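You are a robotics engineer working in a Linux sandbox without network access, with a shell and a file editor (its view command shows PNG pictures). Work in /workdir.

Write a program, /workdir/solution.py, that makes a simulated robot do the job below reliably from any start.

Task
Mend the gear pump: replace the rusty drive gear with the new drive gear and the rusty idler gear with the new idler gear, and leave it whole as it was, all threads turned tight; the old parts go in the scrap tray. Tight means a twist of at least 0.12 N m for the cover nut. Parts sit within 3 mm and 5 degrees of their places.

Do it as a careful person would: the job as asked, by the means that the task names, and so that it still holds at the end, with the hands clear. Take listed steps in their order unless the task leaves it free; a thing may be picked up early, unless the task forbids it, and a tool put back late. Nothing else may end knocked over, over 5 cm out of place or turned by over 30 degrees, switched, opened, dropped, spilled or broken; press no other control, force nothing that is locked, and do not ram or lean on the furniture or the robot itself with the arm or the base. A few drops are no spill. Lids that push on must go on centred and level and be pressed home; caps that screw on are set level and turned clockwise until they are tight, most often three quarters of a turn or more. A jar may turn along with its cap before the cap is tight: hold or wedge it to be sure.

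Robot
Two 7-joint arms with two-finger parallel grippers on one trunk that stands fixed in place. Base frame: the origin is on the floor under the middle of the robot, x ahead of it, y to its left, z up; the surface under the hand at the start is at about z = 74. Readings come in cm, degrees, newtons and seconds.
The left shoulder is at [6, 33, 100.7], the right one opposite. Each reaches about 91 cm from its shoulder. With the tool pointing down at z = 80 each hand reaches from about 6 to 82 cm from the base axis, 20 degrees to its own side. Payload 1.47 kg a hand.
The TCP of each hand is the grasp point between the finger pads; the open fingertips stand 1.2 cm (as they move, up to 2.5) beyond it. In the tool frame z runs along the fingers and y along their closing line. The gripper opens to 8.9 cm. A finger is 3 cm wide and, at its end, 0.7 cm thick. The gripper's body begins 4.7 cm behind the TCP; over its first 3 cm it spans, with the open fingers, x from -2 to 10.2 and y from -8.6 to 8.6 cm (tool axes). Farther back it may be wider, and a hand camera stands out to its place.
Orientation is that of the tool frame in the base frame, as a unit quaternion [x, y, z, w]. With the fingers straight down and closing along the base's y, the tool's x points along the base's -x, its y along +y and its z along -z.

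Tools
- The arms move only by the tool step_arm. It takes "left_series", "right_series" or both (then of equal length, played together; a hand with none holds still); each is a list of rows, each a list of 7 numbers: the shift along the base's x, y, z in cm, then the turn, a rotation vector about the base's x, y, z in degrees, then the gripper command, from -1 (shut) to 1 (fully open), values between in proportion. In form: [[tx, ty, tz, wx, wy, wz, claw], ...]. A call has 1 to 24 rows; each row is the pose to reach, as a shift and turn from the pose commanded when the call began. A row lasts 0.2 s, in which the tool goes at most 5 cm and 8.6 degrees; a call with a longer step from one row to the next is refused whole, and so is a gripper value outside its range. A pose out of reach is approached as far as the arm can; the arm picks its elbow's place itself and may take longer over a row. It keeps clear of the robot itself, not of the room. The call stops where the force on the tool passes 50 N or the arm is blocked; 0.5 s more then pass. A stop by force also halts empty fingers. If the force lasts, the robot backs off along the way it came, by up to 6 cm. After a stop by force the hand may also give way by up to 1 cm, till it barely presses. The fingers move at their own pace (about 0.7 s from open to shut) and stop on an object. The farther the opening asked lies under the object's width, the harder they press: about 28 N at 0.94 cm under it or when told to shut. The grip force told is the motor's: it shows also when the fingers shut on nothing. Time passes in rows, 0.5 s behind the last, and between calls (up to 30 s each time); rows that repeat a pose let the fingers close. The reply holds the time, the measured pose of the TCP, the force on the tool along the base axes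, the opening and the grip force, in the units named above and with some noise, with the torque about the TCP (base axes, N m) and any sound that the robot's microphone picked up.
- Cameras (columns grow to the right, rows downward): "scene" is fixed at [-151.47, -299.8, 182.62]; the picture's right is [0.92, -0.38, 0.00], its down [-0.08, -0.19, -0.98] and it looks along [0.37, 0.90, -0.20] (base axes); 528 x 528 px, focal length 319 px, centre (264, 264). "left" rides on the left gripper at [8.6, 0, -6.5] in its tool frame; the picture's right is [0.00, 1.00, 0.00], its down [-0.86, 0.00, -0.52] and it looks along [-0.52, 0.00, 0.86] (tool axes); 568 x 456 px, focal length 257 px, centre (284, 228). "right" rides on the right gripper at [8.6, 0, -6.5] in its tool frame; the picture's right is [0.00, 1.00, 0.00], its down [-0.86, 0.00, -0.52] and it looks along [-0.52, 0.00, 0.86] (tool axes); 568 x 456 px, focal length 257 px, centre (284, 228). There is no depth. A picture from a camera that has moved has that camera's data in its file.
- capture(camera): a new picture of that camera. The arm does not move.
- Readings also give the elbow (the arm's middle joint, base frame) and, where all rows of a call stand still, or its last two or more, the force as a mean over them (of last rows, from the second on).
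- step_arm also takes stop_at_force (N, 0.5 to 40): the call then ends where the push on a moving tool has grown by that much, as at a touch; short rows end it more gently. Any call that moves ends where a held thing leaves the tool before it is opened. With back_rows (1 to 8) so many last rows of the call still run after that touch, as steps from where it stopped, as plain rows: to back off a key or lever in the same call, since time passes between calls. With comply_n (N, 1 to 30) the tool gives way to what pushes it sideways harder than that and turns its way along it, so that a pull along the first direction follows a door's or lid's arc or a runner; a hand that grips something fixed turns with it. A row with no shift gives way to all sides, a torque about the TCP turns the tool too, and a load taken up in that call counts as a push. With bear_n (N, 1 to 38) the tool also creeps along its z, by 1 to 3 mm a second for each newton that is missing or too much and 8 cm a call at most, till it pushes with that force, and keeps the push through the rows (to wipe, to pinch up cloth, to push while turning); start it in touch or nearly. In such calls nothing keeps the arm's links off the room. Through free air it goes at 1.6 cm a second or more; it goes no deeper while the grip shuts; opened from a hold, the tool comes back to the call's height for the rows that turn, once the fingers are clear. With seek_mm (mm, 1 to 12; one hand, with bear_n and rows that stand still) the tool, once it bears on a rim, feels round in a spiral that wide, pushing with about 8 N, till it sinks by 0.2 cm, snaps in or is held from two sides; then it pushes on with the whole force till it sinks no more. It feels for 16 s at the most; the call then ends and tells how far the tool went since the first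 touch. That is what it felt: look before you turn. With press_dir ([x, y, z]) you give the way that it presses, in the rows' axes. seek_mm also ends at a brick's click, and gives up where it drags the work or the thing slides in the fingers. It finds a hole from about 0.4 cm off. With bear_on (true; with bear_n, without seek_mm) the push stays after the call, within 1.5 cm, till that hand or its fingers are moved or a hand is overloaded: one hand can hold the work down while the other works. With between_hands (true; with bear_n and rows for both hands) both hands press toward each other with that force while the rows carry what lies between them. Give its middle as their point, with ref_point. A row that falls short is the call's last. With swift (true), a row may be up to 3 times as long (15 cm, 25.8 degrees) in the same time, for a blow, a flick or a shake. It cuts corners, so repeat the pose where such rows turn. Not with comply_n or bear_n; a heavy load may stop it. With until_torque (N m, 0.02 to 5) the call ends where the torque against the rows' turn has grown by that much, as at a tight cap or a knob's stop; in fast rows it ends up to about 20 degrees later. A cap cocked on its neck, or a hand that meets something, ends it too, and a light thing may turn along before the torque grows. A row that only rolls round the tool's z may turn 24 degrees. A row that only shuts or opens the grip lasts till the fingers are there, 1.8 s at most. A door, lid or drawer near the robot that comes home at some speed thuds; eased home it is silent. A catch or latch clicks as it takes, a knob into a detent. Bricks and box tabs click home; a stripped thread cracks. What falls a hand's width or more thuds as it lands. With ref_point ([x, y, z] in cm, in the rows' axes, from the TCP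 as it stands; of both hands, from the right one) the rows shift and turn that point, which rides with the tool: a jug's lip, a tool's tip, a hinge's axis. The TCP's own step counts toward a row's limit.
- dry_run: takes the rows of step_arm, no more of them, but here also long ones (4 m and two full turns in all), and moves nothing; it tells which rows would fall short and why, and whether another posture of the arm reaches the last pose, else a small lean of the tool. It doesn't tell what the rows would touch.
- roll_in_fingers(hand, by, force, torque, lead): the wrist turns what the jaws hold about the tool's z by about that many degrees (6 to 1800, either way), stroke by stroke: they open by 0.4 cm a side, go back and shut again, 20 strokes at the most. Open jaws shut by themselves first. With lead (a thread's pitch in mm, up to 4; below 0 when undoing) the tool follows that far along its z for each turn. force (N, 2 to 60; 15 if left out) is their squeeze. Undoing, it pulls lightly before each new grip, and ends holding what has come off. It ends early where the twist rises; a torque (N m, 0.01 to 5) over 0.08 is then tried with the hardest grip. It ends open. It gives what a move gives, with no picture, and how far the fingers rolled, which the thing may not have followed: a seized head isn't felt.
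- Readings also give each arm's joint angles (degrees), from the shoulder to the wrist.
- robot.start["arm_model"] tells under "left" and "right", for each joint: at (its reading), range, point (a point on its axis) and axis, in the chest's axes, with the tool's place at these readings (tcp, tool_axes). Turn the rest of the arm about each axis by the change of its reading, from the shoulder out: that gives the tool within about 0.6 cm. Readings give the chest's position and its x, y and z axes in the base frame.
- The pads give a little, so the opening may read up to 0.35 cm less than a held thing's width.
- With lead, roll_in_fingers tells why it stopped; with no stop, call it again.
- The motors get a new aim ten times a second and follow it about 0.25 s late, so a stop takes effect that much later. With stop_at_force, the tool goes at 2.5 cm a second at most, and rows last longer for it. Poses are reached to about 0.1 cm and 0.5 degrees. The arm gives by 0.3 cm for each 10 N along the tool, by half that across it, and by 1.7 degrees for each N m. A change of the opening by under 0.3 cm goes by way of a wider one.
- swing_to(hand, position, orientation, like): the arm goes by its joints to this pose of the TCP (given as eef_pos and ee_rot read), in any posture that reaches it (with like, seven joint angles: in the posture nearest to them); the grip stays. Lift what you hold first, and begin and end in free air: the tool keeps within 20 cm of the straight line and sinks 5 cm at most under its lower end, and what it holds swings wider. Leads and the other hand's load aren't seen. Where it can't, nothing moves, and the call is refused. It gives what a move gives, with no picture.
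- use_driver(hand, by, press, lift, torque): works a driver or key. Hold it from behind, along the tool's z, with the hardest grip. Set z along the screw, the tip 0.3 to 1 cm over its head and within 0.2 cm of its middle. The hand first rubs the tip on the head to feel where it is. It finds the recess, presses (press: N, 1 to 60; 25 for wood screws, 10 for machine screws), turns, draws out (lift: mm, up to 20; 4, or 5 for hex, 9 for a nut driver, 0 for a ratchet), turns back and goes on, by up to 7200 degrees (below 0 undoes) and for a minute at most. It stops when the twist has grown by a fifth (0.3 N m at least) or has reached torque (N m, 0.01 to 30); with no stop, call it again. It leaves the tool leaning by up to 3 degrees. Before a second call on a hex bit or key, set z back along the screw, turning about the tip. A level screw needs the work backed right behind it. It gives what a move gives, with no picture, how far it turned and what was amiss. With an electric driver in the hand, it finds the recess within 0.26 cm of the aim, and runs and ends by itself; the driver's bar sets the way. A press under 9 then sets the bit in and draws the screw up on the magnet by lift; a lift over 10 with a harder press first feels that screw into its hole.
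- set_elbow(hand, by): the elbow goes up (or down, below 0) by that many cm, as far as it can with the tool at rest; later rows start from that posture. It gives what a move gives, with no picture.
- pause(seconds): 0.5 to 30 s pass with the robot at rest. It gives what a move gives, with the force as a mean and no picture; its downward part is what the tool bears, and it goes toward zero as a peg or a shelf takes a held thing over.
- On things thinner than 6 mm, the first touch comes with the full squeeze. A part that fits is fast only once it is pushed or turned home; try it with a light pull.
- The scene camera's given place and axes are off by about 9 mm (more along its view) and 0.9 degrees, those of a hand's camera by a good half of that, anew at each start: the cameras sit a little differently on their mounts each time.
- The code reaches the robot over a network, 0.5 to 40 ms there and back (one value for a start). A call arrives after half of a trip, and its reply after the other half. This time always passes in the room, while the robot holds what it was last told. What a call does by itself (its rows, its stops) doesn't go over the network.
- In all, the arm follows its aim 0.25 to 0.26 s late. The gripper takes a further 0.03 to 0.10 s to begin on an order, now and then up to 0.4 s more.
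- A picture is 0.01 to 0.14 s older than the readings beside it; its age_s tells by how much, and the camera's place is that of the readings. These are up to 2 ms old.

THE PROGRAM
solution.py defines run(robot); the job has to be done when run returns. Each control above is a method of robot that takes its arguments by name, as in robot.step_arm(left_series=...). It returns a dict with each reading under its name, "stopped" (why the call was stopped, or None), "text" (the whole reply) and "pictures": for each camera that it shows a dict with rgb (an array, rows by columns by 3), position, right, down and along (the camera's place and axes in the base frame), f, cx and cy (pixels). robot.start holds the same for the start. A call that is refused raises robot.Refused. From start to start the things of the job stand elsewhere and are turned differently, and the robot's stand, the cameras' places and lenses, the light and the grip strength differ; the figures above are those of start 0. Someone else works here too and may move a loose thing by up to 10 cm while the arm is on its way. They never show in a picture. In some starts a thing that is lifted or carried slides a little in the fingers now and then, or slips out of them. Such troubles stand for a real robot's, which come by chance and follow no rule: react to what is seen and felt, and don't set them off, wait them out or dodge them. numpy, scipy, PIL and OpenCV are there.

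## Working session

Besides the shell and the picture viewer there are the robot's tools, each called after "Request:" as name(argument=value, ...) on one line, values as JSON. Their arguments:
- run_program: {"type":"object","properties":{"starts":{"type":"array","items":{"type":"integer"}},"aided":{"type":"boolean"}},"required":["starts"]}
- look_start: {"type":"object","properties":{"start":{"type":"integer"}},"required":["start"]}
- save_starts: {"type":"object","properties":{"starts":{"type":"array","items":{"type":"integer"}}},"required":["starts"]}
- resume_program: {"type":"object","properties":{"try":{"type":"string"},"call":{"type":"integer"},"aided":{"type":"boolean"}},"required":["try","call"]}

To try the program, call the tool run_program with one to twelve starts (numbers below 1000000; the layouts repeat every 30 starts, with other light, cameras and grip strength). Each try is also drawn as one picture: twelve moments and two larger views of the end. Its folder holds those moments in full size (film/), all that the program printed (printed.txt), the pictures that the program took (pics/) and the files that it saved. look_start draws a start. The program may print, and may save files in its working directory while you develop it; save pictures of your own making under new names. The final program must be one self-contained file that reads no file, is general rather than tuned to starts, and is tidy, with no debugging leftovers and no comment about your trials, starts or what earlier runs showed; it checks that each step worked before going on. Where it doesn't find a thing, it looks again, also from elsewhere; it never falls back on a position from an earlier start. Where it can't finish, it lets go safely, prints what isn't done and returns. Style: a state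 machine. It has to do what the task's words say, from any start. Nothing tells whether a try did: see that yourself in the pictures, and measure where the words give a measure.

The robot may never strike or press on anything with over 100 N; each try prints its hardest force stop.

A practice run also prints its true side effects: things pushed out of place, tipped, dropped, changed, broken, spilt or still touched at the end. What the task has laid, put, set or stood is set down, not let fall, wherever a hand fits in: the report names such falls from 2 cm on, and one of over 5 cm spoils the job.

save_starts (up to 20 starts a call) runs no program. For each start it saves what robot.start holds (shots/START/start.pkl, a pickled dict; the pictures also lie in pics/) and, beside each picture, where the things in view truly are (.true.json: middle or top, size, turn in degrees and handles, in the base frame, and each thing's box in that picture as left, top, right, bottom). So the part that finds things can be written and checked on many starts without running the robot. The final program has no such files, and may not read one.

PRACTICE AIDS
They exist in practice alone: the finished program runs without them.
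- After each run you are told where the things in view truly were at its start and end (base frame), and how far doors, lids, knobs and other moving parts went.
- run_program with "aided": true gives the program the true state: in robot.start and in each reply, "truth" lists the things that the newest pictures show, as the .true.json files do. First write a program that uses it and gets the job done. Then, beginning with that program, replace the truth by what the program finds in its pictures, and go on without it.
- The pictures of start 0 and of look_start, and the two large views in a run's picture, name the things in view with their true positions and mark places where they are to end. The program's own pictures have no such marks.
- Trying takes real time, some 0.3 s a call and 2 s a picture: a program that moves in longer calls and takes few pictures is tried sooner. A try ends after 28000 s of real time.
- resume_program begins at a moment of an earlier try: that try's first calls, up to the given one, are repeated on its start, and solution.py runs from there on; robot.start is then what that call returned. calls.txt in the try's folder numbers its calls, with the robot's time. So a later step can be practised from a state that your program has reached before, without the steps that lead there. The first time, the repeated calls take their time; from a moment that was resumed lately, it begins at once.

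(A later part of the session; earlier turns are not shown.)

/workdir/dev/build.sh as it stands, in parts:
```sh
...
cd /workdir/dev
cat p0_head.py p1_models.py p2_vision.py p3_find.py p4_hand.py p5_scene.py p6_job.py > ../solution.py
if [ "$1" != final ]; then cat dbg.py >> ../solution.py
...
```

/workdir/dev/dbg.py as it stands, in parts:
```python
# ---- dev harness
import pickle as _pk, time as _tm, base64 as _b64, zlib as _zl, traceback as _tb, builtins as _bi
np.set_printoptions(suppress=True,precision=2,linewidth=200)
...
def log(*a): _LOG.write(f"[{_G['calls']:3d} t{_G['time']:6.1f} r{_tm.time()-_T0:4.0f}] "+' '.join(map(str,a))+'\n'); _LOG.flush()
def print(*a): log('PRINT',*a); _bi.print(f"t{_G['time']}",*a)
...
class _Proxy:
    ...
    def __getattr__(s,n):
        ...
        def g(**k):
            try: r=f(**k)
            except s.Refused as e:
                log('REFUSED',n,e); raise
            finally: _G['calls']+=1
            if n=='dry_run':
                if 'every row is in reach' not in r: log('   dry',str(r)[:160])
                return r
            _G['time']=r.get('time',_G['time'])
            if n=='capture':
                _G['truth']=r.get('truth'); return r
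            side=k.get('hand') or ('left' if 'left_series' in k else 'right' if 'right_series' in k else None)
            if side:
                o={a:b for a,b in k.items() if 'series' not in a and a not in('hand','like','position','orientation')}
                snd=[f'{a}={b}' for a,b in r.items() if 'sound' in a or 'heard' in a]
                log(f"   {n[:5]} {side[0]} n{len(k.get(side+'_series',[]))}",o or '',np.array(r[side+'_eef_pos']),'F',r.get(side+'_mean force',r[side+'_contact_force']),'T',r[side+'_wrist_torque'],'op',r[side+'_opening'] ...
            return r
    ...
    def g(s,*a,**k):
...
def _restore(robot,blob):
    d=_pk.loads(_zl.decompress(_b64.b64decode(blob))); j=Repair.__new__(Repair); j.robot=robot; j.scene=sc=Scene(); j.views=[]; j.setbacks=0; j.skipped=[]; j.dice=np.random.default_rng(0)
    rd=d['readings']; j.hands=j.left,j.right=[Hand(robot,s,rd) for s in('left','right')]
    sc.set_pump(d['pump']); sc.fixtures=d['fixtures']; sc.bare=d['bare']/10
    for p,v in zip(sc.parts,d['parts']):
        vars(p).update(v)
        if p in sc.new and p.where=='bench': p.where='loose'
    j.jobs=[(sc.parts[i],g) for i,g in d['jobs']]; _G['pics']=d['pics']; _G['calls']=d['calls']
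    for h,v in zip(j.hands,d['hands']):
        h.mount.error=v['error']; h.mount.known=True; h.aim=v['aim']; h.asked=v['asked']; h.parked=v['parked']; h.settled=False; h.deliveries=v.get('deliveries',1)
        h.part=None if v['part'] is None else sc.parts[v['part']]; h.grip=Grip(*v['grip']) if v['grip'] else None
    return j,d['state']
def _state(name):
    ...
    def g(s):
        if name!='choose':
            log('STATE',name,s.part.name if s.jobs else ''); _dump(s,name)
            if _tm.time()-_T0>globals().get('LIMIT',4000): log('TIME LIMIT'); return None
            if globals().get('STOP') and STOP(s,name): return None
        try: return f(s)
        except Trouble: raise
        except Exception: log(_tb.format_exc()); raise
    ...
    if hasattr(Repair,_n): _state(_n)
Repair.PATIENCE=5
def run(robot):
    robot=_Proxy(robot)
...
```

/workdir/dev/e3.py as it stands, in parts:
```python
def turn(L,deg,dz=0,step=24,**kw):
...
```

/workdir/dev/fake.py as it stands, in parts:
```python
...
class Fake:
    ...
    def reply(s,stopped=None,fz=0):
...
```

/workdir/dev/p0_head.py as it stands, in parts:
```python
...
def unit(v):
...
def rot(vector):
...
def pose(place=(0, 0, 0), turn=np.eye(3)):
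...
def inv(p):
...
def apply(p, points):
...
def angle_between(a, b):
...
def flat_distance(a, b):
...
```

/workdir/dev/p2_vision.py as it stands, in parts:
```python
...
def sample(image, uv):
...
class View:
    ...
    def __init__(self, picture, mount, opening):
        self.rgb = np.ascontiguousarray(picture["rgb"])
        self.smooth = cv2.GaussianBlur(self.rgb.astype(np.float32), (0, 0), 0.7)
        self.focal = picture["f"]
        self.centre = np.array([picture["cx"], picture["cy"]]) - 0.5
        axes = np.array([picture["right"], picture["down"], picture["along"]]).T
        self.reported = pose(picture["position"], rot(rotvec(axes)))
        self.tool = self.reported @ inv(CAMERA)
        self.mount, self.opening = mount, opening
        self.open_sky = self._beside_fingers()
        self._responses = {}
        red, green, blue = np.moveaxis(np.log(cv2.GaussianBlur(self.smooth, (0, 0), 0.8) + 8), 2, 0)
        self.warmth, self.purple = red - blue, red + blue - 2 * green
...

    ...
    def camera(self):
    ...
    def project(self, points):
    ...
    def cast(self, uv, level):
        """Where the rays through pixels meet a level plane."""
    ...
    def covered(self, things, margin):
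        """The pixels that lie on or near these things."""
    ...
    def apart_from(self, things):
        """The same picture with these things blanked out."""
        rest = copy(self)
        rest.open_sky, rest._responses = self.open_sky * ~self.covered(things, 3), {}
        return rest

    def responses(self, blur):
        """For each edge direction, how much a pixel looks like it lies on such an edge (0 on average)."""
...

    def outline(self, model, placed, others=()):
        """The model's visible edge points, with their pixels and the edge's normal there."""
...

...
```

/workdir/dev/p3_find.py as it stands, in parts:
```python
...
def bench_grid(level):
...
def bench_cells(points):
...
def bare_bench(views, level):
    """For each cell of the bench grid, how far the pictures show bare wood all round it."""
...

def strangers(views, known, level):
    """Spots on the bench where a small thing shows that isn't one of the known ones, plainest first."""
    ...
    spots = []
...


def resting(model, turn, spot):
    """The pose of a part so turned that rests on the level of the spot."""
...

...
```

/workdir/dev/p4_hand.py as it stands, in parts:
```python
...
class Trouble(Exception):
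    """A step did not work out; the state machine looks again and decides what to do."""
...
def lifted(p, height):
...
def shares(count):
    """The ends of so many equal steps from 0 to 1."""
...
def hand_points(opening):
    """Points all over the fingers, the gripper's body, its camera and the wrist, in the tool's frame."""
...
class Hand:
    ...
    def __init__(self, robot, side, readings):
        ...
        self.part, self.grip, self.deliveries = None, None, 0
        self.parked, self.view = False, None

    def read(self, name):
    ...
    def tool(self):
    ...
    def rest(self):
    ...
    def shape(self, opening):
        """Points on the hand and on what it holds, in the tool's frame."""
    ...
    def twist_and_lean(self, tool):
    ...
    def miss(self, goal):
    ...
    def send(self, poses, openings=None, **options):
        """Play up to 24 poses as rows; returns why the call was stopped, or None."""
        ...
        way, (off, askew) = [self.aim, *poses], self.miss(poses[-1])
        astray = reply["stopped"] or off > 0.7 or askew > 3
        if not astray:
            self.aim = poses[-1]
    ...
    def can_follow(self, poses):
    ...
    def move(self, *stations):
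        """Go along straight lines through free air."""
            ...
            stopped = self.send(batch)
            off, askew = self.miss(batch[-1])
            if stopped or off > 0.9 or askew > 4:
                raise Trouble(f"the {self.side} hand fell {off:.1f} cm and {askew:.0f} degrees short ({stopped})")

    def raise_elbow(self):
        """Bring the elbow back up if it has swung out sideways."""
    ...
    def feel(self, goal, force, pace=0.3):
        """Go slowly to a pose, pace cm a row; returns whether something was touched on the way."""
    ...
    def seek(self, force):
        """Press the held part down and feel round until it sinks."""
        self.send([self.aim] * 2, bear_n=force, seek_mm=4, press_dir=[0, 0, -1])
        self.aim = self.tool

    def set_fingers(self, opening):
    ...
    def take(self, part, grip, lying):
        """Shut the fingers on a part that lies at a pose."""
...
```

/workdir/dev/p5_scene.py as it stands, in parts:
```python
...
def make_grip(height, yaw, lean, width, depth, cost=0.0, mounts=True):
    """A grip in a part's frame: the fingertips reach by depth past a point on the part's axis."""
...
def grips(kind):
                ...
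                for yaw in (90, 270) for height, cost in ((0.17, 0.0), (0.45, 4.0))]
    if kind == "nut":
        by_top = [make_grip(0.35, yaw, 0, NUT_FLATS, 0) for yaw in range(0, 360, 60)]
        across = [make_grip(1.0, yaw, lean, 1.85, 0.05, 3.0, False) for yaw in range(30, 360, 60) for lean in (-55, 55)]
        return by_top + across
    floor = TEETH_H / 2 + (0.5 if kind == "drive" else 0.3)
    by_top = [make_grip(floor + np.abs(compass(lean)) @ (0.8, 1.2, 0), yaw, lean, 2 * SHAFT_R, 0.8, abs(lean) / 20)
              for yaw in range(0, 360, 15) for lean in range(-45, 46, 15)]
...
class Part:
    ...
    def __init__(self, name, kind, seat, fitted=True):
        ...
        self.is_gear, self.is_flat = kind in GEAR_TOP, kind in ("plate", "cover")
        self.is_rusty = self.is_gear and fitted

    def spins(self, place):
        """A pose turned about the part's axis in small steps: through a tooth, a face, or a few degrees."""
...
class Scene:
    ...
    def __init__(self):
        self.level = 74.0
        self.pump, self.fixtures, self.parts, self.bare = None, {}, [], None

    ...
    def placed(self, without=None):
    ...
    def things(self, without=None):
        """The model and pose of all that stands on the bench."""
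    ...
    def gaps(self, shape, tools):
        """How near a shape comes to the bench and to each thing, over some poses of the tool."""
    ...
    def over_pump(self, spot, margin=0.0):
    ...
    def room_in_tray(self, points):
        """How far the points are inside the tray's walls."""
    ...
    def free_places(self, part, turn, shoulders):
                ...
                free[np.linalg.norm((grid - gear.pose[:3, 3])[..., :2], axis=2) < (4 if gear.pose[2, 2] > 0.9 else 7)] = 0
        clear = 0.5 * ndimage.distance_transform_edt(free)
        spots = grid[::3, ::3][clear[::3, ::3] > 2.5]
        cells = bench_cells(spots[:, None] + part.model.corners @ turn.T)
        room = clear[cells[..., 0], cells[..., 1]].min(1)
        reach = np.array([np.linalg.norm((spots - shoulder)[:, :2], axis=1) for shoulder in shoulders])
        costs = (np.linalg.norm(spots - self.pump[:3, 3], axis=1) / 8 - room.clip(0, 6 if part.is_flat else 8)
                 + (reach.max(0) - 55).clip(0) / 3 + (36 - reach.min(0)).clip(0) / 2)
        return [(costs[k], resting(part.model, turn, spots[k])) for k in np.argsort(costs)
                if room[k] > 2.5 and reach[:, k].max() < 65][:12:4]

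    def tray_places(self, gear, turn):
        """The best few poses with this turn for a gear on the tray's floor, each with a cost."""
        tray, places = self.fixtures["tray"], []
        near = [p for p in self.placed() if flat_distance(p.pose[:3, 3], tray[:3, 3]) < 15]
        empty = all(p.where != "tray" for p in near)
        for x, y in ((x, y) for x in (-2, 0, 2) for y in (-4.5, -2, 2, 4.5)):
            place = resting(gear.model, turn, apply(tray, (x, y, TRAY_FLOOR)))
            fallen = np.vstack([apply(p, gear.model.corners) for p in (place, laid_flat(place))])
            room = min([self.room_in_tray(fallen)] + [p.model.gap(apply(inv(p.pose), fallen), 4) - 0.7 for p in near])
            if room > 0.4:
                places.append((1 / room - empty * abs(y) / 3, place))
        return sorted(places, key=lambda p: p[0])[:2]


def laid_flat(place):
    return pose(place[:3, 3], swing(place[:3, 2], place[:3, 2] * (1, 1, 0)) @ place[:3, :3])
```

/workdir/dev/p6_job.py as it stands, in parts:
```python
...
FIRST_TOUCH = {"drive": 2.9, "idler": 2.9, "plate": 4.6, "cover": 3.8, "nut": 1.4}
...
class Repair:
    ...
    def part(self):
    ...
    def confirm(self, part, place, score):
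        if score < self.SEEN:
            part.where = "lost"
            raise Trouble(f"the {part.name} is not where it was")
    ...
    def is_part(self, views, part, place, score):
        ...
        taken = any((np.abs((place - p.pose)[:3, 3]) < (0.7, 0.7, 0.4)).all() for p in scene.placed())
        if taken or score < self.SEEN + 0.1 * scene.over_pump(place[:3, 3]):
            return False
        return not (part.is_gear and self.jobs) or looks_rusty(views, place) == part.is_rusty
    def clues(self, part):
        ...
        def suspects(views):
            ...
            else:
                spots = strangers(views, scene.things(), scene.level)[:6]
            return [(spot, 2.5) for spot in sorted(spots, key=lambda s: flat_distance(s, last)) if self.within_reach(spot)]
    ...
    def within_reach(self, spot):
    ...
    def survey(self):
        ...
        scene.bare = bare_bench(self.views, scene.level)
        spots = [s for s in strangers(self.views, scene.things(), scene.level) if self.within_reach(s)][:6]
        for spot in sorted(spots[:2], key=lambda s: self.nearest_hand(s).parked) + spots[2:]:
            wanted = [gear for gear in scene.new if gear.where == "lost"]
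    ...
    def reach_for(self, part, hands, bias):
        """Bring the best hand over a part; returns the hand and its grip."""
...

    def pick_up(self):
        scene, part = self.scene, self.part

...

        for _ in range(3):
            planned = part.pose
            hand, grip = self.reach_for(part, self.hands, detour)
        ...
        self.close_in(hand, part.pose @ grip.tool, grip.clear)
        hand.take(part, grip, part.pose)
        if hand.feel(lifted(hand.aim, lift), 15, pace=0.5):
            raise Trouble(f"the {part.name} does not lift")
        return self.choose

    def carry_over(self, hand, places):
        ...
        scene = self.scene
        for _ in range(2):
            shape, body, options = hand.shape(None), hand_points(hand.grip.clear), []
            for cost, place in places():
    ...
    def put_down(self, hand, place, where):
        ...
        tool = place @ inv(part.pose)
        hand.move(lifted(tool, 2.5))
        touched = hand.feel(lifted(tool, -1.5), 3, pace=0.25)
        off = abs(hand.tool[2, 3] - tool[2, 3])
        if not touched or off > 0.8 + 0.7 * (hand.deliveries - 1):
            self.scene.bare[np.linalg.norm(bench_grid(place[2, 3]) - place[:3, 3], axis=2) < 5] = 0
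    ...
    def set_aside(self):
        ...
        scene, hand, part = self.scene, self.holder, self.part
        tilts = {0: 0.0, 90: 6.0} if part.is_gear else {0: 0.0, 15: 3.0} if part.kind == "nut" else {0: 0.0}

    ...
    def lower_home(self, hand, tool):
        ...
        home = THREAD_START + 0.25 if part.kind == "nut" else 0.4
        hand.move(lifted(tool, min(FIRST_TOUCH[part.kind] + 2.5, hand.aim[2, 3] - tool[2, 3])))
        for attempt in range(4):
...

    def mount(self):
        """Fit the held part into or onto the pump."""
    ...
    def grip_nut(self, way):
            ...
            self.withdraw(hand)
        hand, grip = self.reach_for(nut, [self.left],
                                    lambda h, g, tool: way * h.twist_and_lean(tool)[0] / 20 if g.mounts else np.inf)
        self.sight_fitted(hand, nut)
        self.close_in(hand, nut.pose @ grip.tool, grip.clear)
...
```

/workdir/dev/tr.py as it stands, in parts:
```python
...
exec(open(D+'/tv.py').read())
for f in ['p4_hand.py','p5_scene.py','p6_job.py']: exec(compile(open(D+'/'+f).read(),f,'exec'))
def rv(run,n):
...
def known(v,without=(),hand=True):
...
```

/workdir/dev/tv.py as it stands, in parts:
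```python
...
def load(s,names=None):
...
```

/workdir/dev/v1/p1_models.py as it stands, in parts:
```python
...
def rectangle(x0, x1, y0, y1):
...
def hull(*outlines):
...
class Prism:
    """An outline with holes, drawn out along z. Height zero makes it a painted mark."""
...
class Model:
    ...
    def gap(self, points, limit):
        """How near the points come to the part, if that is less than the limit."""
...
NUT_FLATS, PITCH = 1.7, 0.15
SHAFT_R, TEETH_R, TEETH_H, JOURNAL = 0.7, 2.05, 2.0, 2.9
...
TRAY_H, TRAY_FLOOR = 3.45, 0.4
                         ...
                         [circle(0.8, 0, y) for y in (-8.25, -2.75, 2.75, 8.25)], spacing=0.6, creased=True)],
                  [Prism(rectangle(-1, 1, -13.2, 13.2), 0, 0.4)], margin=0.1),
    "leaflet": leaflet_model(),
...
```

View /workdir/v/a.png

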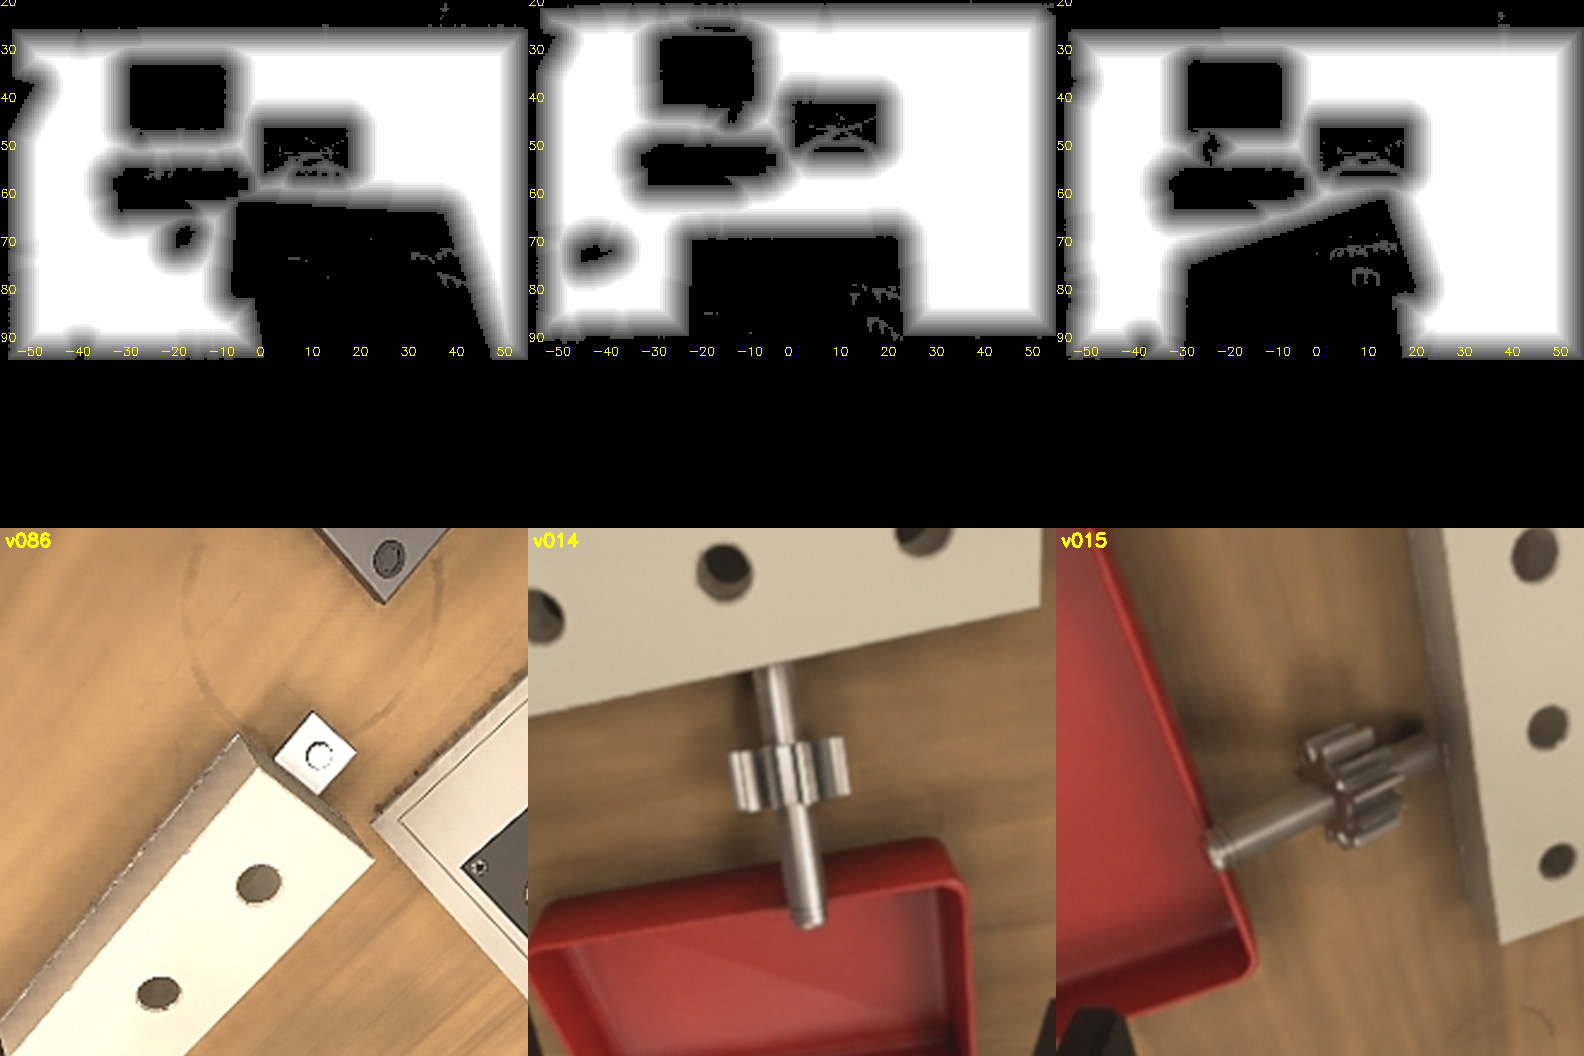

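```bash
cd /workdir/dev; mkdir -p v2; cp p*.py v2/; cat > ed.py <<'E'
def sub(f,a,b):
    s=open(f).read(); assert s.count(a)==1,(f,a,s.count(a)); open(f,'w').write(s.replace(a,b))
def between(f,a,b,new):
    s=open(f).read(); assert s.count(a)==1,(f,a,s.count(a)); i=s.index(a); j=s.index(b,i+len(a)) if b else len(s); open(f,'w').write(s[:i]+new+s[j:])
E
python3 - <<'E'
from ed import *
sub('p1_models.py','Prism(rectangle(-1, 1, -13.2, 13.2), 0, 0.4)','Prism(rectangle(-1.2, 1.2, -13.7, 13.7), 0, 0.5)')
between('p3_find.py','def strangers','def resting','''def inland(bare):
    """For each cell of the bench grid, how far it is from the bench's edge; 0 off the bench."""
    regions, _ = ndimage.label(bare > 1.0)
    cells = np.argwhere(regions == 1 + np.bincount(regions.ravel(), minlength=2)[1:].argmax())
    top = cv2.fillConvexPoly(np.zeros(bare.shape, np.uint8), hull(cells[:, ::-1]).astype(np.int32), 1)
    return 0.5 * ndimage.distance_transform_edt(top)


def strangers(views, known, level, bench):
    """Spots on the bench where a small thing shows that isn't one of the known ones, plainest first."""
    grid, masks = bench_grid(level), []
    for view in views:
        pixels = np.dstack(np.indices(view.open_sky.shape)[::-1])
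        cells = bench_cells(view.cast(pixels, level))
        sees = (view.open_sky > 0) & ~view.covered(known, 3) & (bench[cells[..., 0], cells[..., 1]] > 0)
        odd = cv2.morphologyEx((sees & ~view.plain).astype(np.uint8), cv2.MORPH_OPEN, np.ones((2, 2)))
        _, labels, stats, middles = cv2.connectedComponentsWithStats(odd)
        scale = np.linalg.norm(view.cast(middles, level + 3) - view.camera[:3, 3], axis=1) / view.focal
        small = (stats[:, 2:4].max(1) * scale < 18) & (scale < 0.25)
        sees &= (odd == 0) | small[labels]
        masks.append(np.dstack([sees & (odd > 0), sees]).astype(np.float32))
    strength = np.zeros(grid.shape[:2])
    for height in (1.0, 2.2, 3.6, 4.8):
        total = sum(sample(m, v.project(grid + Z * height)) for v, m in zip(views, masks))
        odd, seen = np.moveaxis(cv2.GaussianBlur(total, (0, 0), 1.8), 2, 0)
        strength = np.maximum(strength, odd / (seen + 1.5) * (bench > 0))
    peaks = np.argwhere((strength == ndimage.maximum_filter(strength, 13)) & (strength > 0.15))
    spots = []
    for i, j in sorted(peaks, key=lambda p: -strength[tuple(p)]):
        if all(flat_distance(grid[i, j], s) > 3 for s in spots):
            spots.append(grid[i, j])
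    return spots


''')
# response cache: shared and bounded
between('p2_vision.py','    def responses(self, blur):','    def outline','''    @lru_cache(maxsize=12)
    def responses(self, blur):
        """For each edge direction, how much a pixel looks like it lies on such an edge (0 on average)."""
        gx, gy = (cv2.Sobel(self.smooth, cv2.CV_32F, *d, scale=0.125) for d in ((1, 0), (0, 1)))
        xx, yy, xy = (gx * gx).sum(2), (gy * gy).sum(2), (gx * gy).sum(2)
        twice = np.arctan2(2 * xy, xx - yy)
        strength = (xx + yy) / (xx + yy + 7.0 ** 2) * self.open_sky
        agree = (np.cos(twice - 2 * np.pi * k / self.BINS) for k in range(self.BINS))
        return np.stack([cv2.GaussianBlur((strength * a).astype(np.float32), (0, 0), blur) for a in agree])

''')
sub('p2_vision.py','        self._responses = {}\n','')
sub('p2_vision.py','rest.open_sky, rest._responses = self.open_sky * ~self.covered(things, 3), {}','rest.open_sky = self.open_sky * ~self.covered(things, 3)')
E
cat > t46.py <<'E'
exec(open('/workdir/dev/tr.py').read())
import base64,zlib
for run in ('016_start28','016_start2','016_start10','016_start7','016_start15','016_start18','016_start22','016_start5'):
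    V=[rv(run,n) for n in range(1,11)]; s=rv(run,11).s
    for v in V: v.mount.error=[rv(run,n).s['mount'] for n in ([10,11] if 0 else range(5,17)) if rv(run,n).hand==v.hand][-1] if 0 else v.mount.error
    M={}
    for n in range(1,len(glob.glob(f'/workdir/runs/{run}/v*.pkl'))+1):
        q=pickle.load(open(f'/workdir/runs/{run}/v{n:03d}.pkl','rb')); M[q['cam']]=q['mount']
    for v in V: v.mount.error=M[v.hand]
    K=known(rv(run,11),without=('new drive gear','new idler gear'))
    t=time.time(); b=inland(bare_bench(V,s['level']))
    print(run,[p[:2].tolist() for p in strangers(V,K,s['level'],b)],round(time.time()-t,1)); os.system(f"grep -m1 STRANG /workdir/runs/{run}/log.txt | cut -c20-200")
E
python3 -u -c "__file__='/workdir/dev/t46.py'; exec(open(__file__).read())"
```

```text
016_start28 [[31.0, -6.0], [46.5, -30.5], [86.0, 23.0], [43.0, -48.0], [43.0, -42.0], [73.0, -47.5], [77.0, -50.5], [79.0, 20.0], [61.0, 47.0], [86.5, 36.0], [24.0, 48.0], [86.5, 14.0], [86.0, 43.0], [32.5, 34.5], [25.0, 18.5]] 0.7
   STRANGERS [[31.0, -6.0], [46.5, -30.5], [21.5, 37.5], [26.0, 53.5], [21.5, -36.5], [86.5, 14.0]] 1.1s
016_start2 [[43.5, -11.5], [61.0, -17.5], [86.5, 37.5], [66.5, 17.0], [87.5, -33.0], [49.0, -40.5], [86.0, 46.0], [79.0, 33.0]] 0.6
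   STRANGERS [[43.5, -11.5], [61.0, -17.5], [21.5, -23.0], [21.5, -37.0], [21.0, 38.0], [71.0, -39.5], [67.5, 15.0], [21.5, 15.0]] 0.4s
016_start10 [[43.0, 20.5], [51.0, -21.0], [91.0, 32.0], [35.5, -41.5], [34.5, -45.0], [83.5, 28.0], [64.5, -32.0]] 0.6
   STRANGERS [[43.0, 21.0], [50.5, -21.5], [26.0, 42.0], [93.5, 45.0], [61.5, 14.0]] 1.4s
016_start7 [[61.5, 13.5], [54.0, -24.5], [63.5, -44.0], [65.0, 25.0], [73.5, 22.5], [34.5, 15.5], [57.0, 32.0]] 0.6
   STRANGERS [[61.5, 13.5], [54.0, -24.5], [31.0, 43.5], [31.5, -44.5], [31.0, -35.0], [31.0, -8.0], [92.0, 27.5], [65.0, 25.0], [72.0, 21.0]] 0.4s
016_start15 [[69.0, -2.0], [53.5, -15.5], [76.0, 36.5], [76.0, -10.5], [77.5, 13.5]] 0.6
   STRANGERS [[53.5, -15.5], [69.0, -2.0], [31.5, 42.5], [76.0, 36.5], [77.5, 13.5], [92.0, -8.0]] 1.2s
016_start18 [[68.5, -16.5], [57.5, -7.0], [52.5, -18.5], [91.0, -17.5], [33.5, -47.5], [38.5, -47.5], [91.5, -10.0], [46.5, 46.0], [47.0, 40.5], [34.0, -10.0], [28.5, -14.0], [40.5, 49.5]] 0.6
   STRANGERS [[57.5, -6.0], [68.5, -16.0], [52.0, -19.0], [26.0, 14.0], [33.0, -46.0]] 0.4s
016_start22 [[48.5, -24.5], [40.5, -8.5], [91.0, -13.5], [60.5, -43.0], [91.0, -20.5], [67.5, -6.5], [51.5, 27.5], [46.0, 30.0], [32.0, -12.5], [29.0, -50.5], [89.0, -36.5]] 0.6
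   STRANGERS [[48.5, -24.5], [40.5, -8.5], [93.5, -17.5], [66.5, -49.5], [26.0, -35.0], [26.0, -9.0], [59.5, -42.5]] 1.3s
016_start5 [[39.0, 4.0], [55.0, 27.5], [77.0, -21.0], [90.0, -25.5], [82.0, -26.5], [92.0, 44.5], [91.5, 51.0], [71.5, 21.0], [30.5, 49.0], [39.0, 42.0], [90.5, 34.5], [65.5, 37.5]] 0.6
   STRANGERS [[38.5, 4.0], [55.0, 27.5], [90.0, 36.0], [93.5, 41.0], [26.0, 37.0], [26.0, 16.0], [72.5, 20.0], [93.5, 49.5], [65.0, 37.5], [56.5, 38.0]] 0.3s
```

```bash
cd /workdir/runs; grep -h FIND_GEAR 015*/log.txt 016*/log.txt | cut -c32-150 | sed 's/FIND_GEAR//' | sort -t']' -k3 | awk '{print}' | head -40
```

```text
 idler [27.19 52.44 76.33] axis [-0.83  0.01 -0.56] 0.09 TRUE [31.2, -5.9, 77.4] y-63.0 t0 2.9s
 idler [ 20.38 -37.11  76.33] axis [ 0.96 -0.    0.26] 0.17 TRUE  3.1s
 idler [20.19 35.99 76.34] axis [ 0.92  0.01 -0.39] 0.21 TRUE [31.2, -5.9, 77.4] y-63.0 t0 3.0s
 idler [56.25 -7.61 76.19] axis [-1.   -0.   -0.06] 0.24 TRUE [67.1, -16.1, 76.1] y92.0 t90 5.1s
 drive [ 45.94 -30.71  76.3 ] axis [-0.91  0.05  0.4 ] 0.35 TRUE [45.1, -30.7, 76.5] y-99.0 t67 8.7s
 idler [60.58 35.01 75.95] axis [-1.    0.01 -0.03] 0.39 TRUE [61.0, 34.9, 76.0] y90.0 t90 3.4s
 idler [37.91 -0.97 76.06] axis [-0.87  0.5  -0.  ] 0.40 TRUE [38.4, -1.2, 76.0] y-120.0 t90 3.9s
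 drive [ 49.93 -21.94  76.26] axis [-0.89  0.04  0.45] 0.42 TRUE [49.2, -22.0, 76.7] y-97.0 t64 5.1s
 idler [ 67.59 -16.11  76.12] axis [1.   0.05 0.03] 0.42 TRUE [67.1, -16.1, 76.1] y92.0 t90 3.3s
 idler [45.56  9.37 76.13] axis [-1.    0.01 -0.  ] 0.43 TRUE [46.0, 9.4, 76.0] y-90.0 t90 2.2s
 idler [57.5  44.01 76.04] axis [-0.86 -0.51  0.  ] 0.43 TRUE [57.9, 44.3, 76.0] y120.0 t90 3.3s
 idler [40.97 41.02 76.08] axis [-0.86 -0.5  -0.  ] 0.45 TRUE [41.4, 41.3, 76.0] y-60.0 t90 2.9s
 idler [34.96 -6.54 76.12] axis [-0.86  0.51 -0.  ] 0.46 TRUE [35.5, -6.8, 76.0] y-120.0 t90 3.4s
 idler [ 54.15 -24.44  76.13] axis [-0.99 -0.11  0.01] 0.46 TRUE [54.6, -24.4, 76.1] y96.0 t90 6.2s
 idler [ 43.63 -12.    76.2 ] axis [-0.82 -0.04 -0.57] 0.47 TRUE [44.0, -12.0, 76.4] y63.0 t125 7.1s
 idler [ 48.54 -24.95  76.24] axis [-0.81 -0.07 -0.59] 0.47 TRUE [49.0, -24.8, 76.5] y-97.0 t126 7.5s
 idler [58.75  1.01 76.3 ] axis [-0.88  0.01 -0.48] 0.49 TRUE [59.2, 1.0, 76.5] y-1.0 t118 2.8s
 idler [ 53.65 -15.5   76.27] axis [-0.8   0.12 -0.58] 0.50 TRUE [54.0, -15.5, 76.4] y-33.0 t125 3.4s
 idler [64.25  8.71 77.99] axis [ 0. -0.  1.] 0.52 TRUE [64.3, 8.7, 77.4] y-139.0 t0 2.6s
 drive [ 67.14 -10.07  78.01] axis [-0. -0.  1.] 0.53 TRUE [67.2, -10.0, 78.7] y68.0 t0 2.5s
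 drive [ 61.26 -18.01  77.93] axis [ 0. -0.  1.] 0.57 TRUE [61.3, -18.1, 78.7] y-24.0 t0 6.8s
 idler [31.18 -5.87 77.96] axis [-0.  0.  1.] 0.58 TRUE [31.2, -5.9, 77.4] y-63.0 t0 4.7s
 drive [61.16 13.13 77.98] axis [-0. -0.  1.] 0.58 TRUE [61.2, 13.1, 78.7] y68.0 t0 9.1s
 idler [38.32  3.69 77.98] axis [-0.  0.  1.] 0.60 TRUE [38.3, 3.7, 77.4] y83.0 t0 6.5s
 idler [43.17 20.47 77.96] axis [ 0. -0.  1.] 0.60 TRUE [43.2, 20.5, 77.4] y-162.0 t0 9.4s
 drive [54.97 27.63 77.99] axis [0. 0. 1.] 0.60 TRUE [55.0, 27.6, 78.7] y-157.0 t0 3.0s
 drive [75.11 26.67 77.97] axis [-0. -0.  1.] 0.60 TRUE [75.1, 26.7, 78.7] y-117.0 t0 2.9s
 drive [ 52.24 -18.93  77.96] axis [-0.  0.  1.] 0.61 TRUE [52.3, -18.9, 78.7] y111.0 t0 4.2s
 drive [40.88 -8.67 77.98] axis [-0. -0.  1.] 0.62 TRUE [40.9, -8.7, 78.7] y-14.0 t0 9.8s
 drive [68.72 -1.74 77.96] axis [-0. -0.  1.] 0.64 TRUE [68.7, -1.7, 78.7] y-141.0 t0 7.8s
```

```bash
cd /workdir/dev; python3 - <<'E'
from ed import *
# --- hand
sub('p4_hand.py','''        self.parked, self.view = False, None
''','''        self.parked, self.adrift, self.view = False, False, None
''')
sub('p4_hand.py','''        astray = reply["stopped"] or off > 0.7 or askew > 3
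''','''        astray = reply["stopped"] or (off > 0.3 or askew > 0.9 if self.adrift else off > 0.7 or askew > 3)
''')
sub('p4_hand.py','''        self.send([self.aim] * 2, bear_n=force, seek_mm=4, press_dir=[0, 0, -1])
        self.aim = self.tool
''','''        self.send([self.aim] * 2, bear_n=force, seek_mm=4, press_dir=[0, 0, -1])
        self.aim, self.adrift = self.tool, True
''')
sub('p4_hand.py','''        """Press the held part down and feel round until it sinks."""''',
'''        """Press the held part down and feel round until it sinks. That leaves the arm's own aim in doubt."""''')
sub('p4_hand.py','''            off, askew = self.miss(batch[-1])
            if stopped or off > 0.9 or askew > 4:
                raise Trouble(f"the {self.side} hand fell {off:.1f} cm and {askew:.0f} degrees short ({stopped})")
''','''            off, askew = self.miss(batch[-1])
            if stopped or not self.adrift and (off > 0.9 or askew > 4):
                raise Trouble(f"the {self.side} hand fell {off:.1f} cm and {askew:.0f} degrees short ({stopped})")
        self.adrift = False
''')
# --- scene
between('p5_scene.py','''    if kind == "nut":
        by_top''','''    floor = TEETH_H''','''    if kind == "nut":
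        by_top = [make_grip(0.35 + np.sin(np.radians(abs(lean))), yaw, lean, NUT_FLATS, 0, abs(lean) / 8)
                  for yaw in range(0, 360, 60) for lean in range(-30, 31, 15)]
        across = [make_grip(1.7, yaw, lean, 1.85, 0.62, 6.0, False) for yaw in range(30, 360, 60) for lean in (-75, 75)]
        return by_top + across
''')
sub('p5_scene.py','''        self.is_rusty = self.is_gear and fitted
''','''        self.is_rusty = self.is_gear and fitted
        self.least_agreement = 0.29 if self.is_gear else 0.35 if self.is_flat else 0.4
''')
sub('p5_scene.py','self.pump, self.fixtures, self.parts, self.bare = None, {}, [], None','self.pump, self.fixtures, self.parts, self.bare, self.inland = None, {}, [], None, None')
between('p5_scene.py','''        clear = 0.5 * ndimage''','''        return [(costs[k]''','''        clear = 0.5 * ndimage.distance_transform_edt(free)
        roomy = clear[::3, ::3] > 2.5
        spots, inland = grid[::3, ::3][roomy], self.inland[::3, ::3][roomy]
        cells = bench_cells(spots[:, None] + part.model.corners @ turn.T)
        room = clear[cells[..., 0], cells[..., 1]].min(1)
        reach = np.array([np.linalg.norm((spots - shoulder)[:, :2], axis=1) for shoulder in shoulders])
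        costs = (np.linalg.norm(spots - self.pump[:3, 3], axis=1) / 8 - room.clip(0, 6 if part.is_flat else 8)
                 + (reach.max(0) - 55).clip(0) / 3 + (36 - reach.min(0)).clip(0) / 2
                 + (20 - inland).clip(0) / (10 if part.is_flat else 3))
''')
between('p5_scene.py','    def tray_places','def laid_flat','''    def tray_places(self, gear, turn):
        """The best few poses with this turn for a gear on the tray's floor, each with a cost.

        The first gear leaves room for the second.
        """
        tray, places = self.fixtures["tray"], []
        near = [p for p in self.placed() if flat_distance(p.pose[:3, 3], tray[:3, 3]) < 15]
        floor = np.array([(x, y, TRAY_FLOOR) for x in np.arange(-3, 3.1, 1.5) for y in np.arange(-5.6, 5.7, 1.4)])
        for spot in apply(tray, floor):
            place = resting(gear.model, turn, spot)
            fallen = np.vstack([apply(p, gear.model.corners) for p in (place, laid_flat(place))])
            walls = self.room_in_tray(fallen)
            if walls > 0.4:
                room = min([walls] + [p.model.gap(apply(inv(p.pose), fallen), 4) - 0.3 for p in near])
                apart = np.linalg.norm(apply(tray, floor)[:, None, :2] - fallen[:, :2], axis=2).min(1)
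                left = np.minimum(apart, ((6.1, 8.6) - np.abs(floor[:, :2])).min(1)).max()
                selfish = 3 * max(0.0, 4.2 - left) * all(p.where != "tray" for p in near)
                places.append((1 / max(room, 0.2) + 4 * max(0.0, 0.2 - room) + selfish, place))
        return sorted(places, key=lambda p: p[0])[:2]


''')
# --- job
sub('p6_job.py','''        if score < self.SEEN:
            part.where = "lost"''','''        if score < part.least_agreement:
            part.where = "lost"''')
sub('p6_job.py','''        if taken or score < self.SEEN + 0.1 * scene.over_pump(place[:3, 3]):
''','''        least = 0.45 if scene.over_pump(place[:3, 3]) else part.least_agreement
        if taken or score < least - 0.02 * min(self.setbacks, 4):
''')
sub('p6_job.py','strangers(views, scene.things(), scene.level)[:6]','strangers(views, scene.things(), scene.level, scene.inland)[:6]')
sub('p6_job.py','''        spots = [s for s in strangers(self.views, scene.things(), scene.level) if self.within_reach(s)][:6]
''','''        scene.inland = inland(scene.bare)
        spots = [s for s in strangers(self.views, scene.things(), scene.level, scene.inland) if self.within_reach(s)][:6]
''')
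sub('p6_job.py','''        hand.take(part, grip, part.pose)
''','''        hand.take(part, grip, part.pose)
        if part.is_gear and grip.mounts:
            self.tip_up(hand)
''')
sub('p6_job.py','''    def pick_up(self):
''','''    def tip_up(self, hand):
        """Raise a lying gear with its foot kept down, so that its weight doesn't turn it in the fingers."""
        gear = hand.part
        lying = hand.aim @ gear.pose
        angle, axis = angle_between(lying[:3, 2], Z) - 25, unit(np.cross(lying[:3, 2], Z))
        spot = np.r_[lying[:2, 3], apply(lying, gear.model.corners)[:, 2].min() + 0.1]
        tools = [resting(gear.model, rot(axis * angle * f) @ lying[:3, :3], spot) @ inv(gear.pose) for f in shares(angle / 5)]
        if angle > 10 and self.scene.gaps(hand_points(hand.grip.width), tools).min() > 0 and hand.can_follow(tools):
            hand.send(tools, stop_at_force=8)

    def pick_up(self):
''')
sub('p6_job.py','''        for _ in range(2):
            shape, body''','''        for _ in range(3):
            shape, body''')
sub('p6_job.py','''        hand.move(lifted(tool, 2.5))
        touched = hand.feel(lifted(tool, -1.5), 3, pace=0.25)
        off = abs(hand.tool[2, 3] - tool[2, 3])
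        if not touched or off > 0.8 + 0.7 * (hand.deliveries - 1):''','''        touched = hand.feel(lifted(tool, 1.5), 5, pace=0.5) or hand.feel(lifted(tool, -2.5), 3, pace=0.25)
        off = abs(hand.tool[2, 3] - tool[2, 3])
        if not touched or off > 0.8 + 1.4 * (hand.deliveries - 1):''')
sub('p6_job.py','{0: 0.0, 15: 3.0} if part.kind == "nut"','{0: 0.0, 26: 3.0} if part.kind == "nut"')
between('p6_job.py','''        hand.move(lifted(tool, min(FIRST_TOUCH''','''    def mount(self)''','''        if hand.feel(lifted(tool, FIRST_TOUCH[part.kind] + 0.8), 5, pace=0.5):
            return False
        for _ in range(5):
            height = hand.tool[2, 3] - tool[2, 3]
            if height > home and not hand.feel(lifted(hand.aim, home - 1.2 - height), 4):
                return False
            if hand.tool[2, 3] - tool[2, 3] > home:
                hand.seek(6 if part.is_flat else 8)
            elif part.kind != "nut" or hand.feel(lifted(hand.aim, 0.9), 4, pace=0.15):
                return True
        return False

''')
sub('p6_job.py','''        hand, grip = self.reach_for(nut, [self.left],
                                    lambda h, g, tool: way * h.twist_and_lean(tool)[0] / 20 if g.mounts else np.inf)
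''','''
        def wound_back(hand, _, tool):
            return way * hand.twist_and_lean(tool)[0] / 20 if tool[2, 2] < -0.99 else np.inf

        hand, grip = self.reach_for(nut, [self.left], wound_back)
''')
# --- dbg
sub('dbg.py',"Repair.PATIENCE=5\n","")
sub('dbg.py',"log('STATE',name,s.part.name if s.jobs else '')","log('STATE',name,s.part.name if s.jobs else '','rss',_rs.getrusage(_rs.RUSAGE_SELF).ru_maxrss>>10)")
sub('dbg.py',"builtins as _bi","builtins as _bi, resource as _rs")
sub('dbg.py',"sc.bare=d['bare']/10","sc.bare=d['bare']/10; sc.inland=inland(sc.bare)")
sub('dbg.py',"        vars(p).update(v)\n","        vars(p).update({k:x for k,x in v.items() if k in('pose','where','seat')})\n")
sub('dbg.py',"            return r\n        return g\n","            if 'seek_mm' in k: log('   TEXT',r['text'][:400].replace('\\n',' | '))\n            return r\n        return g\n")
E
cat fake.py | head -150
```

```text
"""Kinematic stand-in to smoke-test the planner offline (vision replaced by given poses)."""
import sys,pickle,os,time
os.makedirs('/tmp/fk',exist_ok=True); os.chdir('/tmp/fk')
src=open('/workdir/solution.py').read(); exec(compile(src,'/workdir/solution.py','exec'))
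LAY=pickle.load(open('/workdir/dev/layouts.pkl','rb'))
class Fake:
    class Refused(Exception): pass
    def __init__(s,n):
        s.start=pickle.load(open(f'/workdir/shots/{n}/start.pkl','rb')); s.t=0
        s.P={h:pose(s.start[h+'_eef_pos'],Rotation.from_quat(s.start[h+'_ee_rot']).as_matrix()) for h in('left','right')}
        s.op={'left':8.9,'right':8.9}; s.turned=0
    def reply(s,stopped=None,fz=0):
        r={'stopped':stopped,'time':round(s.t,1),'chest position':s.start['chest position']}
        for h,P in s.P.items():
            r.update({h+'_eef_pos':P[:3,3].tolist(),h+'_ee_rot':Rotation.from_matrix(P[:3,:3]).as_quat().tolist(),h+'_opening':s.op[h],h+'_contact_force':[0,0,fz],h+'_wrist_torque':[0,0,0.3],h+'_gripper_force':0,h+'_joint angles':[0]*7})
        return r
    def pause(s,seconds): s.t+=seconds; return s.reply()
    def capture(s,camera): r=s.reply(); pic=dict(s.start['pictures'][camera]); C=s.P[camera]@CAMERA; pic.update(position=C[:3,3],right=C[:3,0],down=C[:3,1],along=C[:3,2]); r['pictures']={camera:pic}; return r
    def swing_to(s,hand,position,orientation,like): s.t+=3.5; s.P[hand]=pose(position,Rotation.from_quat(orientation).as_matrix()); return s.reply()
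    def dry_run(s,**k):
        (n,rows),=k.items(); h=n[:-7]; H=getattr(_G['job'],h)
        return 'every row is in reach' if all(H.spare_reach(nudged(s.P[h],np.array(r[:6])))>0 for r in rows) else 'short'
    def step_arm(s,stop_at_force=None,until_torque=None,**k):
        (n,rows),=k.items(); h=n[:-7]; P0=s.P[h]; j=_G['job']; H=getattr(j,h); assert len(rows)<=24; fz=0
        for r in rows:
            Q=nudged(P0,np.array(r[:6])); d=rotvec(Q@inv(s.P[h])); a=np.linalg.norm(d); s.t+=0.2
            roll=a>1 and abs(unit(d)@Q[:3,2])>0.9995
            if np.linalg.norm((Q-s.P[h])[:3,3])>5 or a>(24 if roll else 8.6): raise s.Refused(f'step {a} {(Q-s.P[h])[:3,3]}')
            if stop_at_force and H.part and Q[2,3]<s.P[h][2,3]:
                p=H.part; W=Q@p.pose
                if j.jobs[0][1]=='pump' and flat_distance(W[:3,3],p.seat[:3,3])<1: g=W[2,3]-p.seat[2,3]-0.95*(p.kind=='nut')
                else: g=apply(W,p.model.corners)[:,2].min()-74-0.4*(j.jobs[0][1]=='tray')
                if g<0: s.P[h]=lifted(Q,-g); s.t+=.5; return s.reply('touch')
            if stop_at_force==4 and H.part and Q[2,3]>s.P[h][2,3]: return s.reply('touch')
            if until_torque and j.part.pose[2,3]-j.part.seat[2,3]<0.02: return s.reply('torque')
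            s.P[h]=Q; want=(r[6]+1)/2*8.9
            if want<0.8:
                w={'nut':1.7,'plate':5.6,'cover':5.6}.get(j.part.kind) or (H.grip.width if H.part else 4.0 if s.op[h]>3.9 else 1.4)
                want=w
            if abs(want-s.op[h])>0.1: s.t+=0.3
            s.op[h]=want
        s.t+=.5
        if j.jobs and j.part.kind=='nut' and j.part.where=='stud' and j.part.pose[2,3]-j.part.seat[2,3]<0.85: fz=-4
        return s.reply(None,fz)
def truth(n):
    T=LAY[n]; c=T['pump cover']['centre']; pump=pose([c[0],c[1],74]); t=T['scrap tray']
    l=T.get('leaflet',{'centre':[c[0]+21,c[1],0],'yaw':-90}); Rz=rot(Z*(l['yaw']+90))
    fx={'tray':pose([*t['centre'][:2],74],rot(Z*(t['yaw']+90))),'rack':shifted(pump,[7,-26,0]),'leaflet':pose(np.r_[l['centre'][:2],74]-Rz[:,0]*19.3/2,Rz@rot(Y*-63))}
    G={}
    for k in GEAR_TOP:
        g=T[f'new {k} gear']; off=(GEAR_TOP[k]-GEAR_FOOT)/2
        az=AZ.get(n,g['yaw']+90) if g['tilt']>5 else g['yaw']
        R=rot(Z*az)@rot(Y*g['tilt'])@rot(Z*15); P=pose(np.array(g['centre'])-R[:,2]*off,R)
        G[k]=resting(MODELS[k],R,np.r_[P[:2,3],74])
    if 'leaflet' not in T: fx['leaflet'][0,3]=max(fx['leaflet'][0,3],*[p[0,3]+3 for p in G.values() if abs(p[1,3]-c[1])<24])
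    return pump,fx,G
AZ={}
def one(n,az=None):
    global _LOG; _LOG=open(f'log{n}_{az}.txt','w')
    global find_pump,calibrate,find_fixture,strangers,find_gear,bare_bench,fit,best_fit,search,home_in,looks_rusty
    if az is not None: AZ[n]=az
    pump,fx,G=truth(n)
    find_pump=lambda v,l:[(pump,.7)]; calibrate=lambda v,p:(pump,.7); find_fixture=lambda name,*a:(fx[name],.5)
    strangers=lambda *a:[np.r_[p[:2,3],74] for p in G.values()]
    def find_gear(v,spot,*a):
        j=_G['job']
        if j.jobs: return j.part.kind,j.part.pose,.6
        k=min(G,key=lambda k:flat_distance(G[k][:3,3],spot)); return k,G[k],.6
    def bare_bench(v,l):
        g=bench_grid(74); b=(g[...,0]>pump[0,3]-26)&(g[...,0]<pump[0,3]+25)&(g[...,1]<pump[1,3]+32)
        for m,P in _G['job'].scene.things():
            pts=hull(apply(P,m.corners)[:,:2]); b&=cv2.fillConvexPoly(np.zeros(b.shape,np.uint8),np.rint((pts-(20,-55))*2).astype(np.int32)[:,::-1].copy(),1)==0
        return 0.5*ndimage.distance_transform_edt(np.pad(b,1))[1:-1,1:-1]
    fit=lambda m,v,p,*a,**k:(p,.6)
    best_fit=lambda m,v,st,*a,**k:(st[0],.6); search=lambda m,v,st,*a,**k:st; home_in=lambda m,v,st,*a:(st[0],0); looks_rusty=lambda *a:_G['job'].part.is_rusty
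    _pk.dump=lambda *a:None
    _G.update(calls=0,time=0,pics=0); t=time.time()
    _bi.print('== layout',n,az); f=Fake(n); run(f); _bi.print('   robot time',round(f.t),'calls',_G['calls'],'pics',_G['pics'],'cpu',round(time.time()-t))
if __name__=='__main__':
    for a in sys.argv[1:]:
        one(*[int(x) for x in a.split(':')])
```

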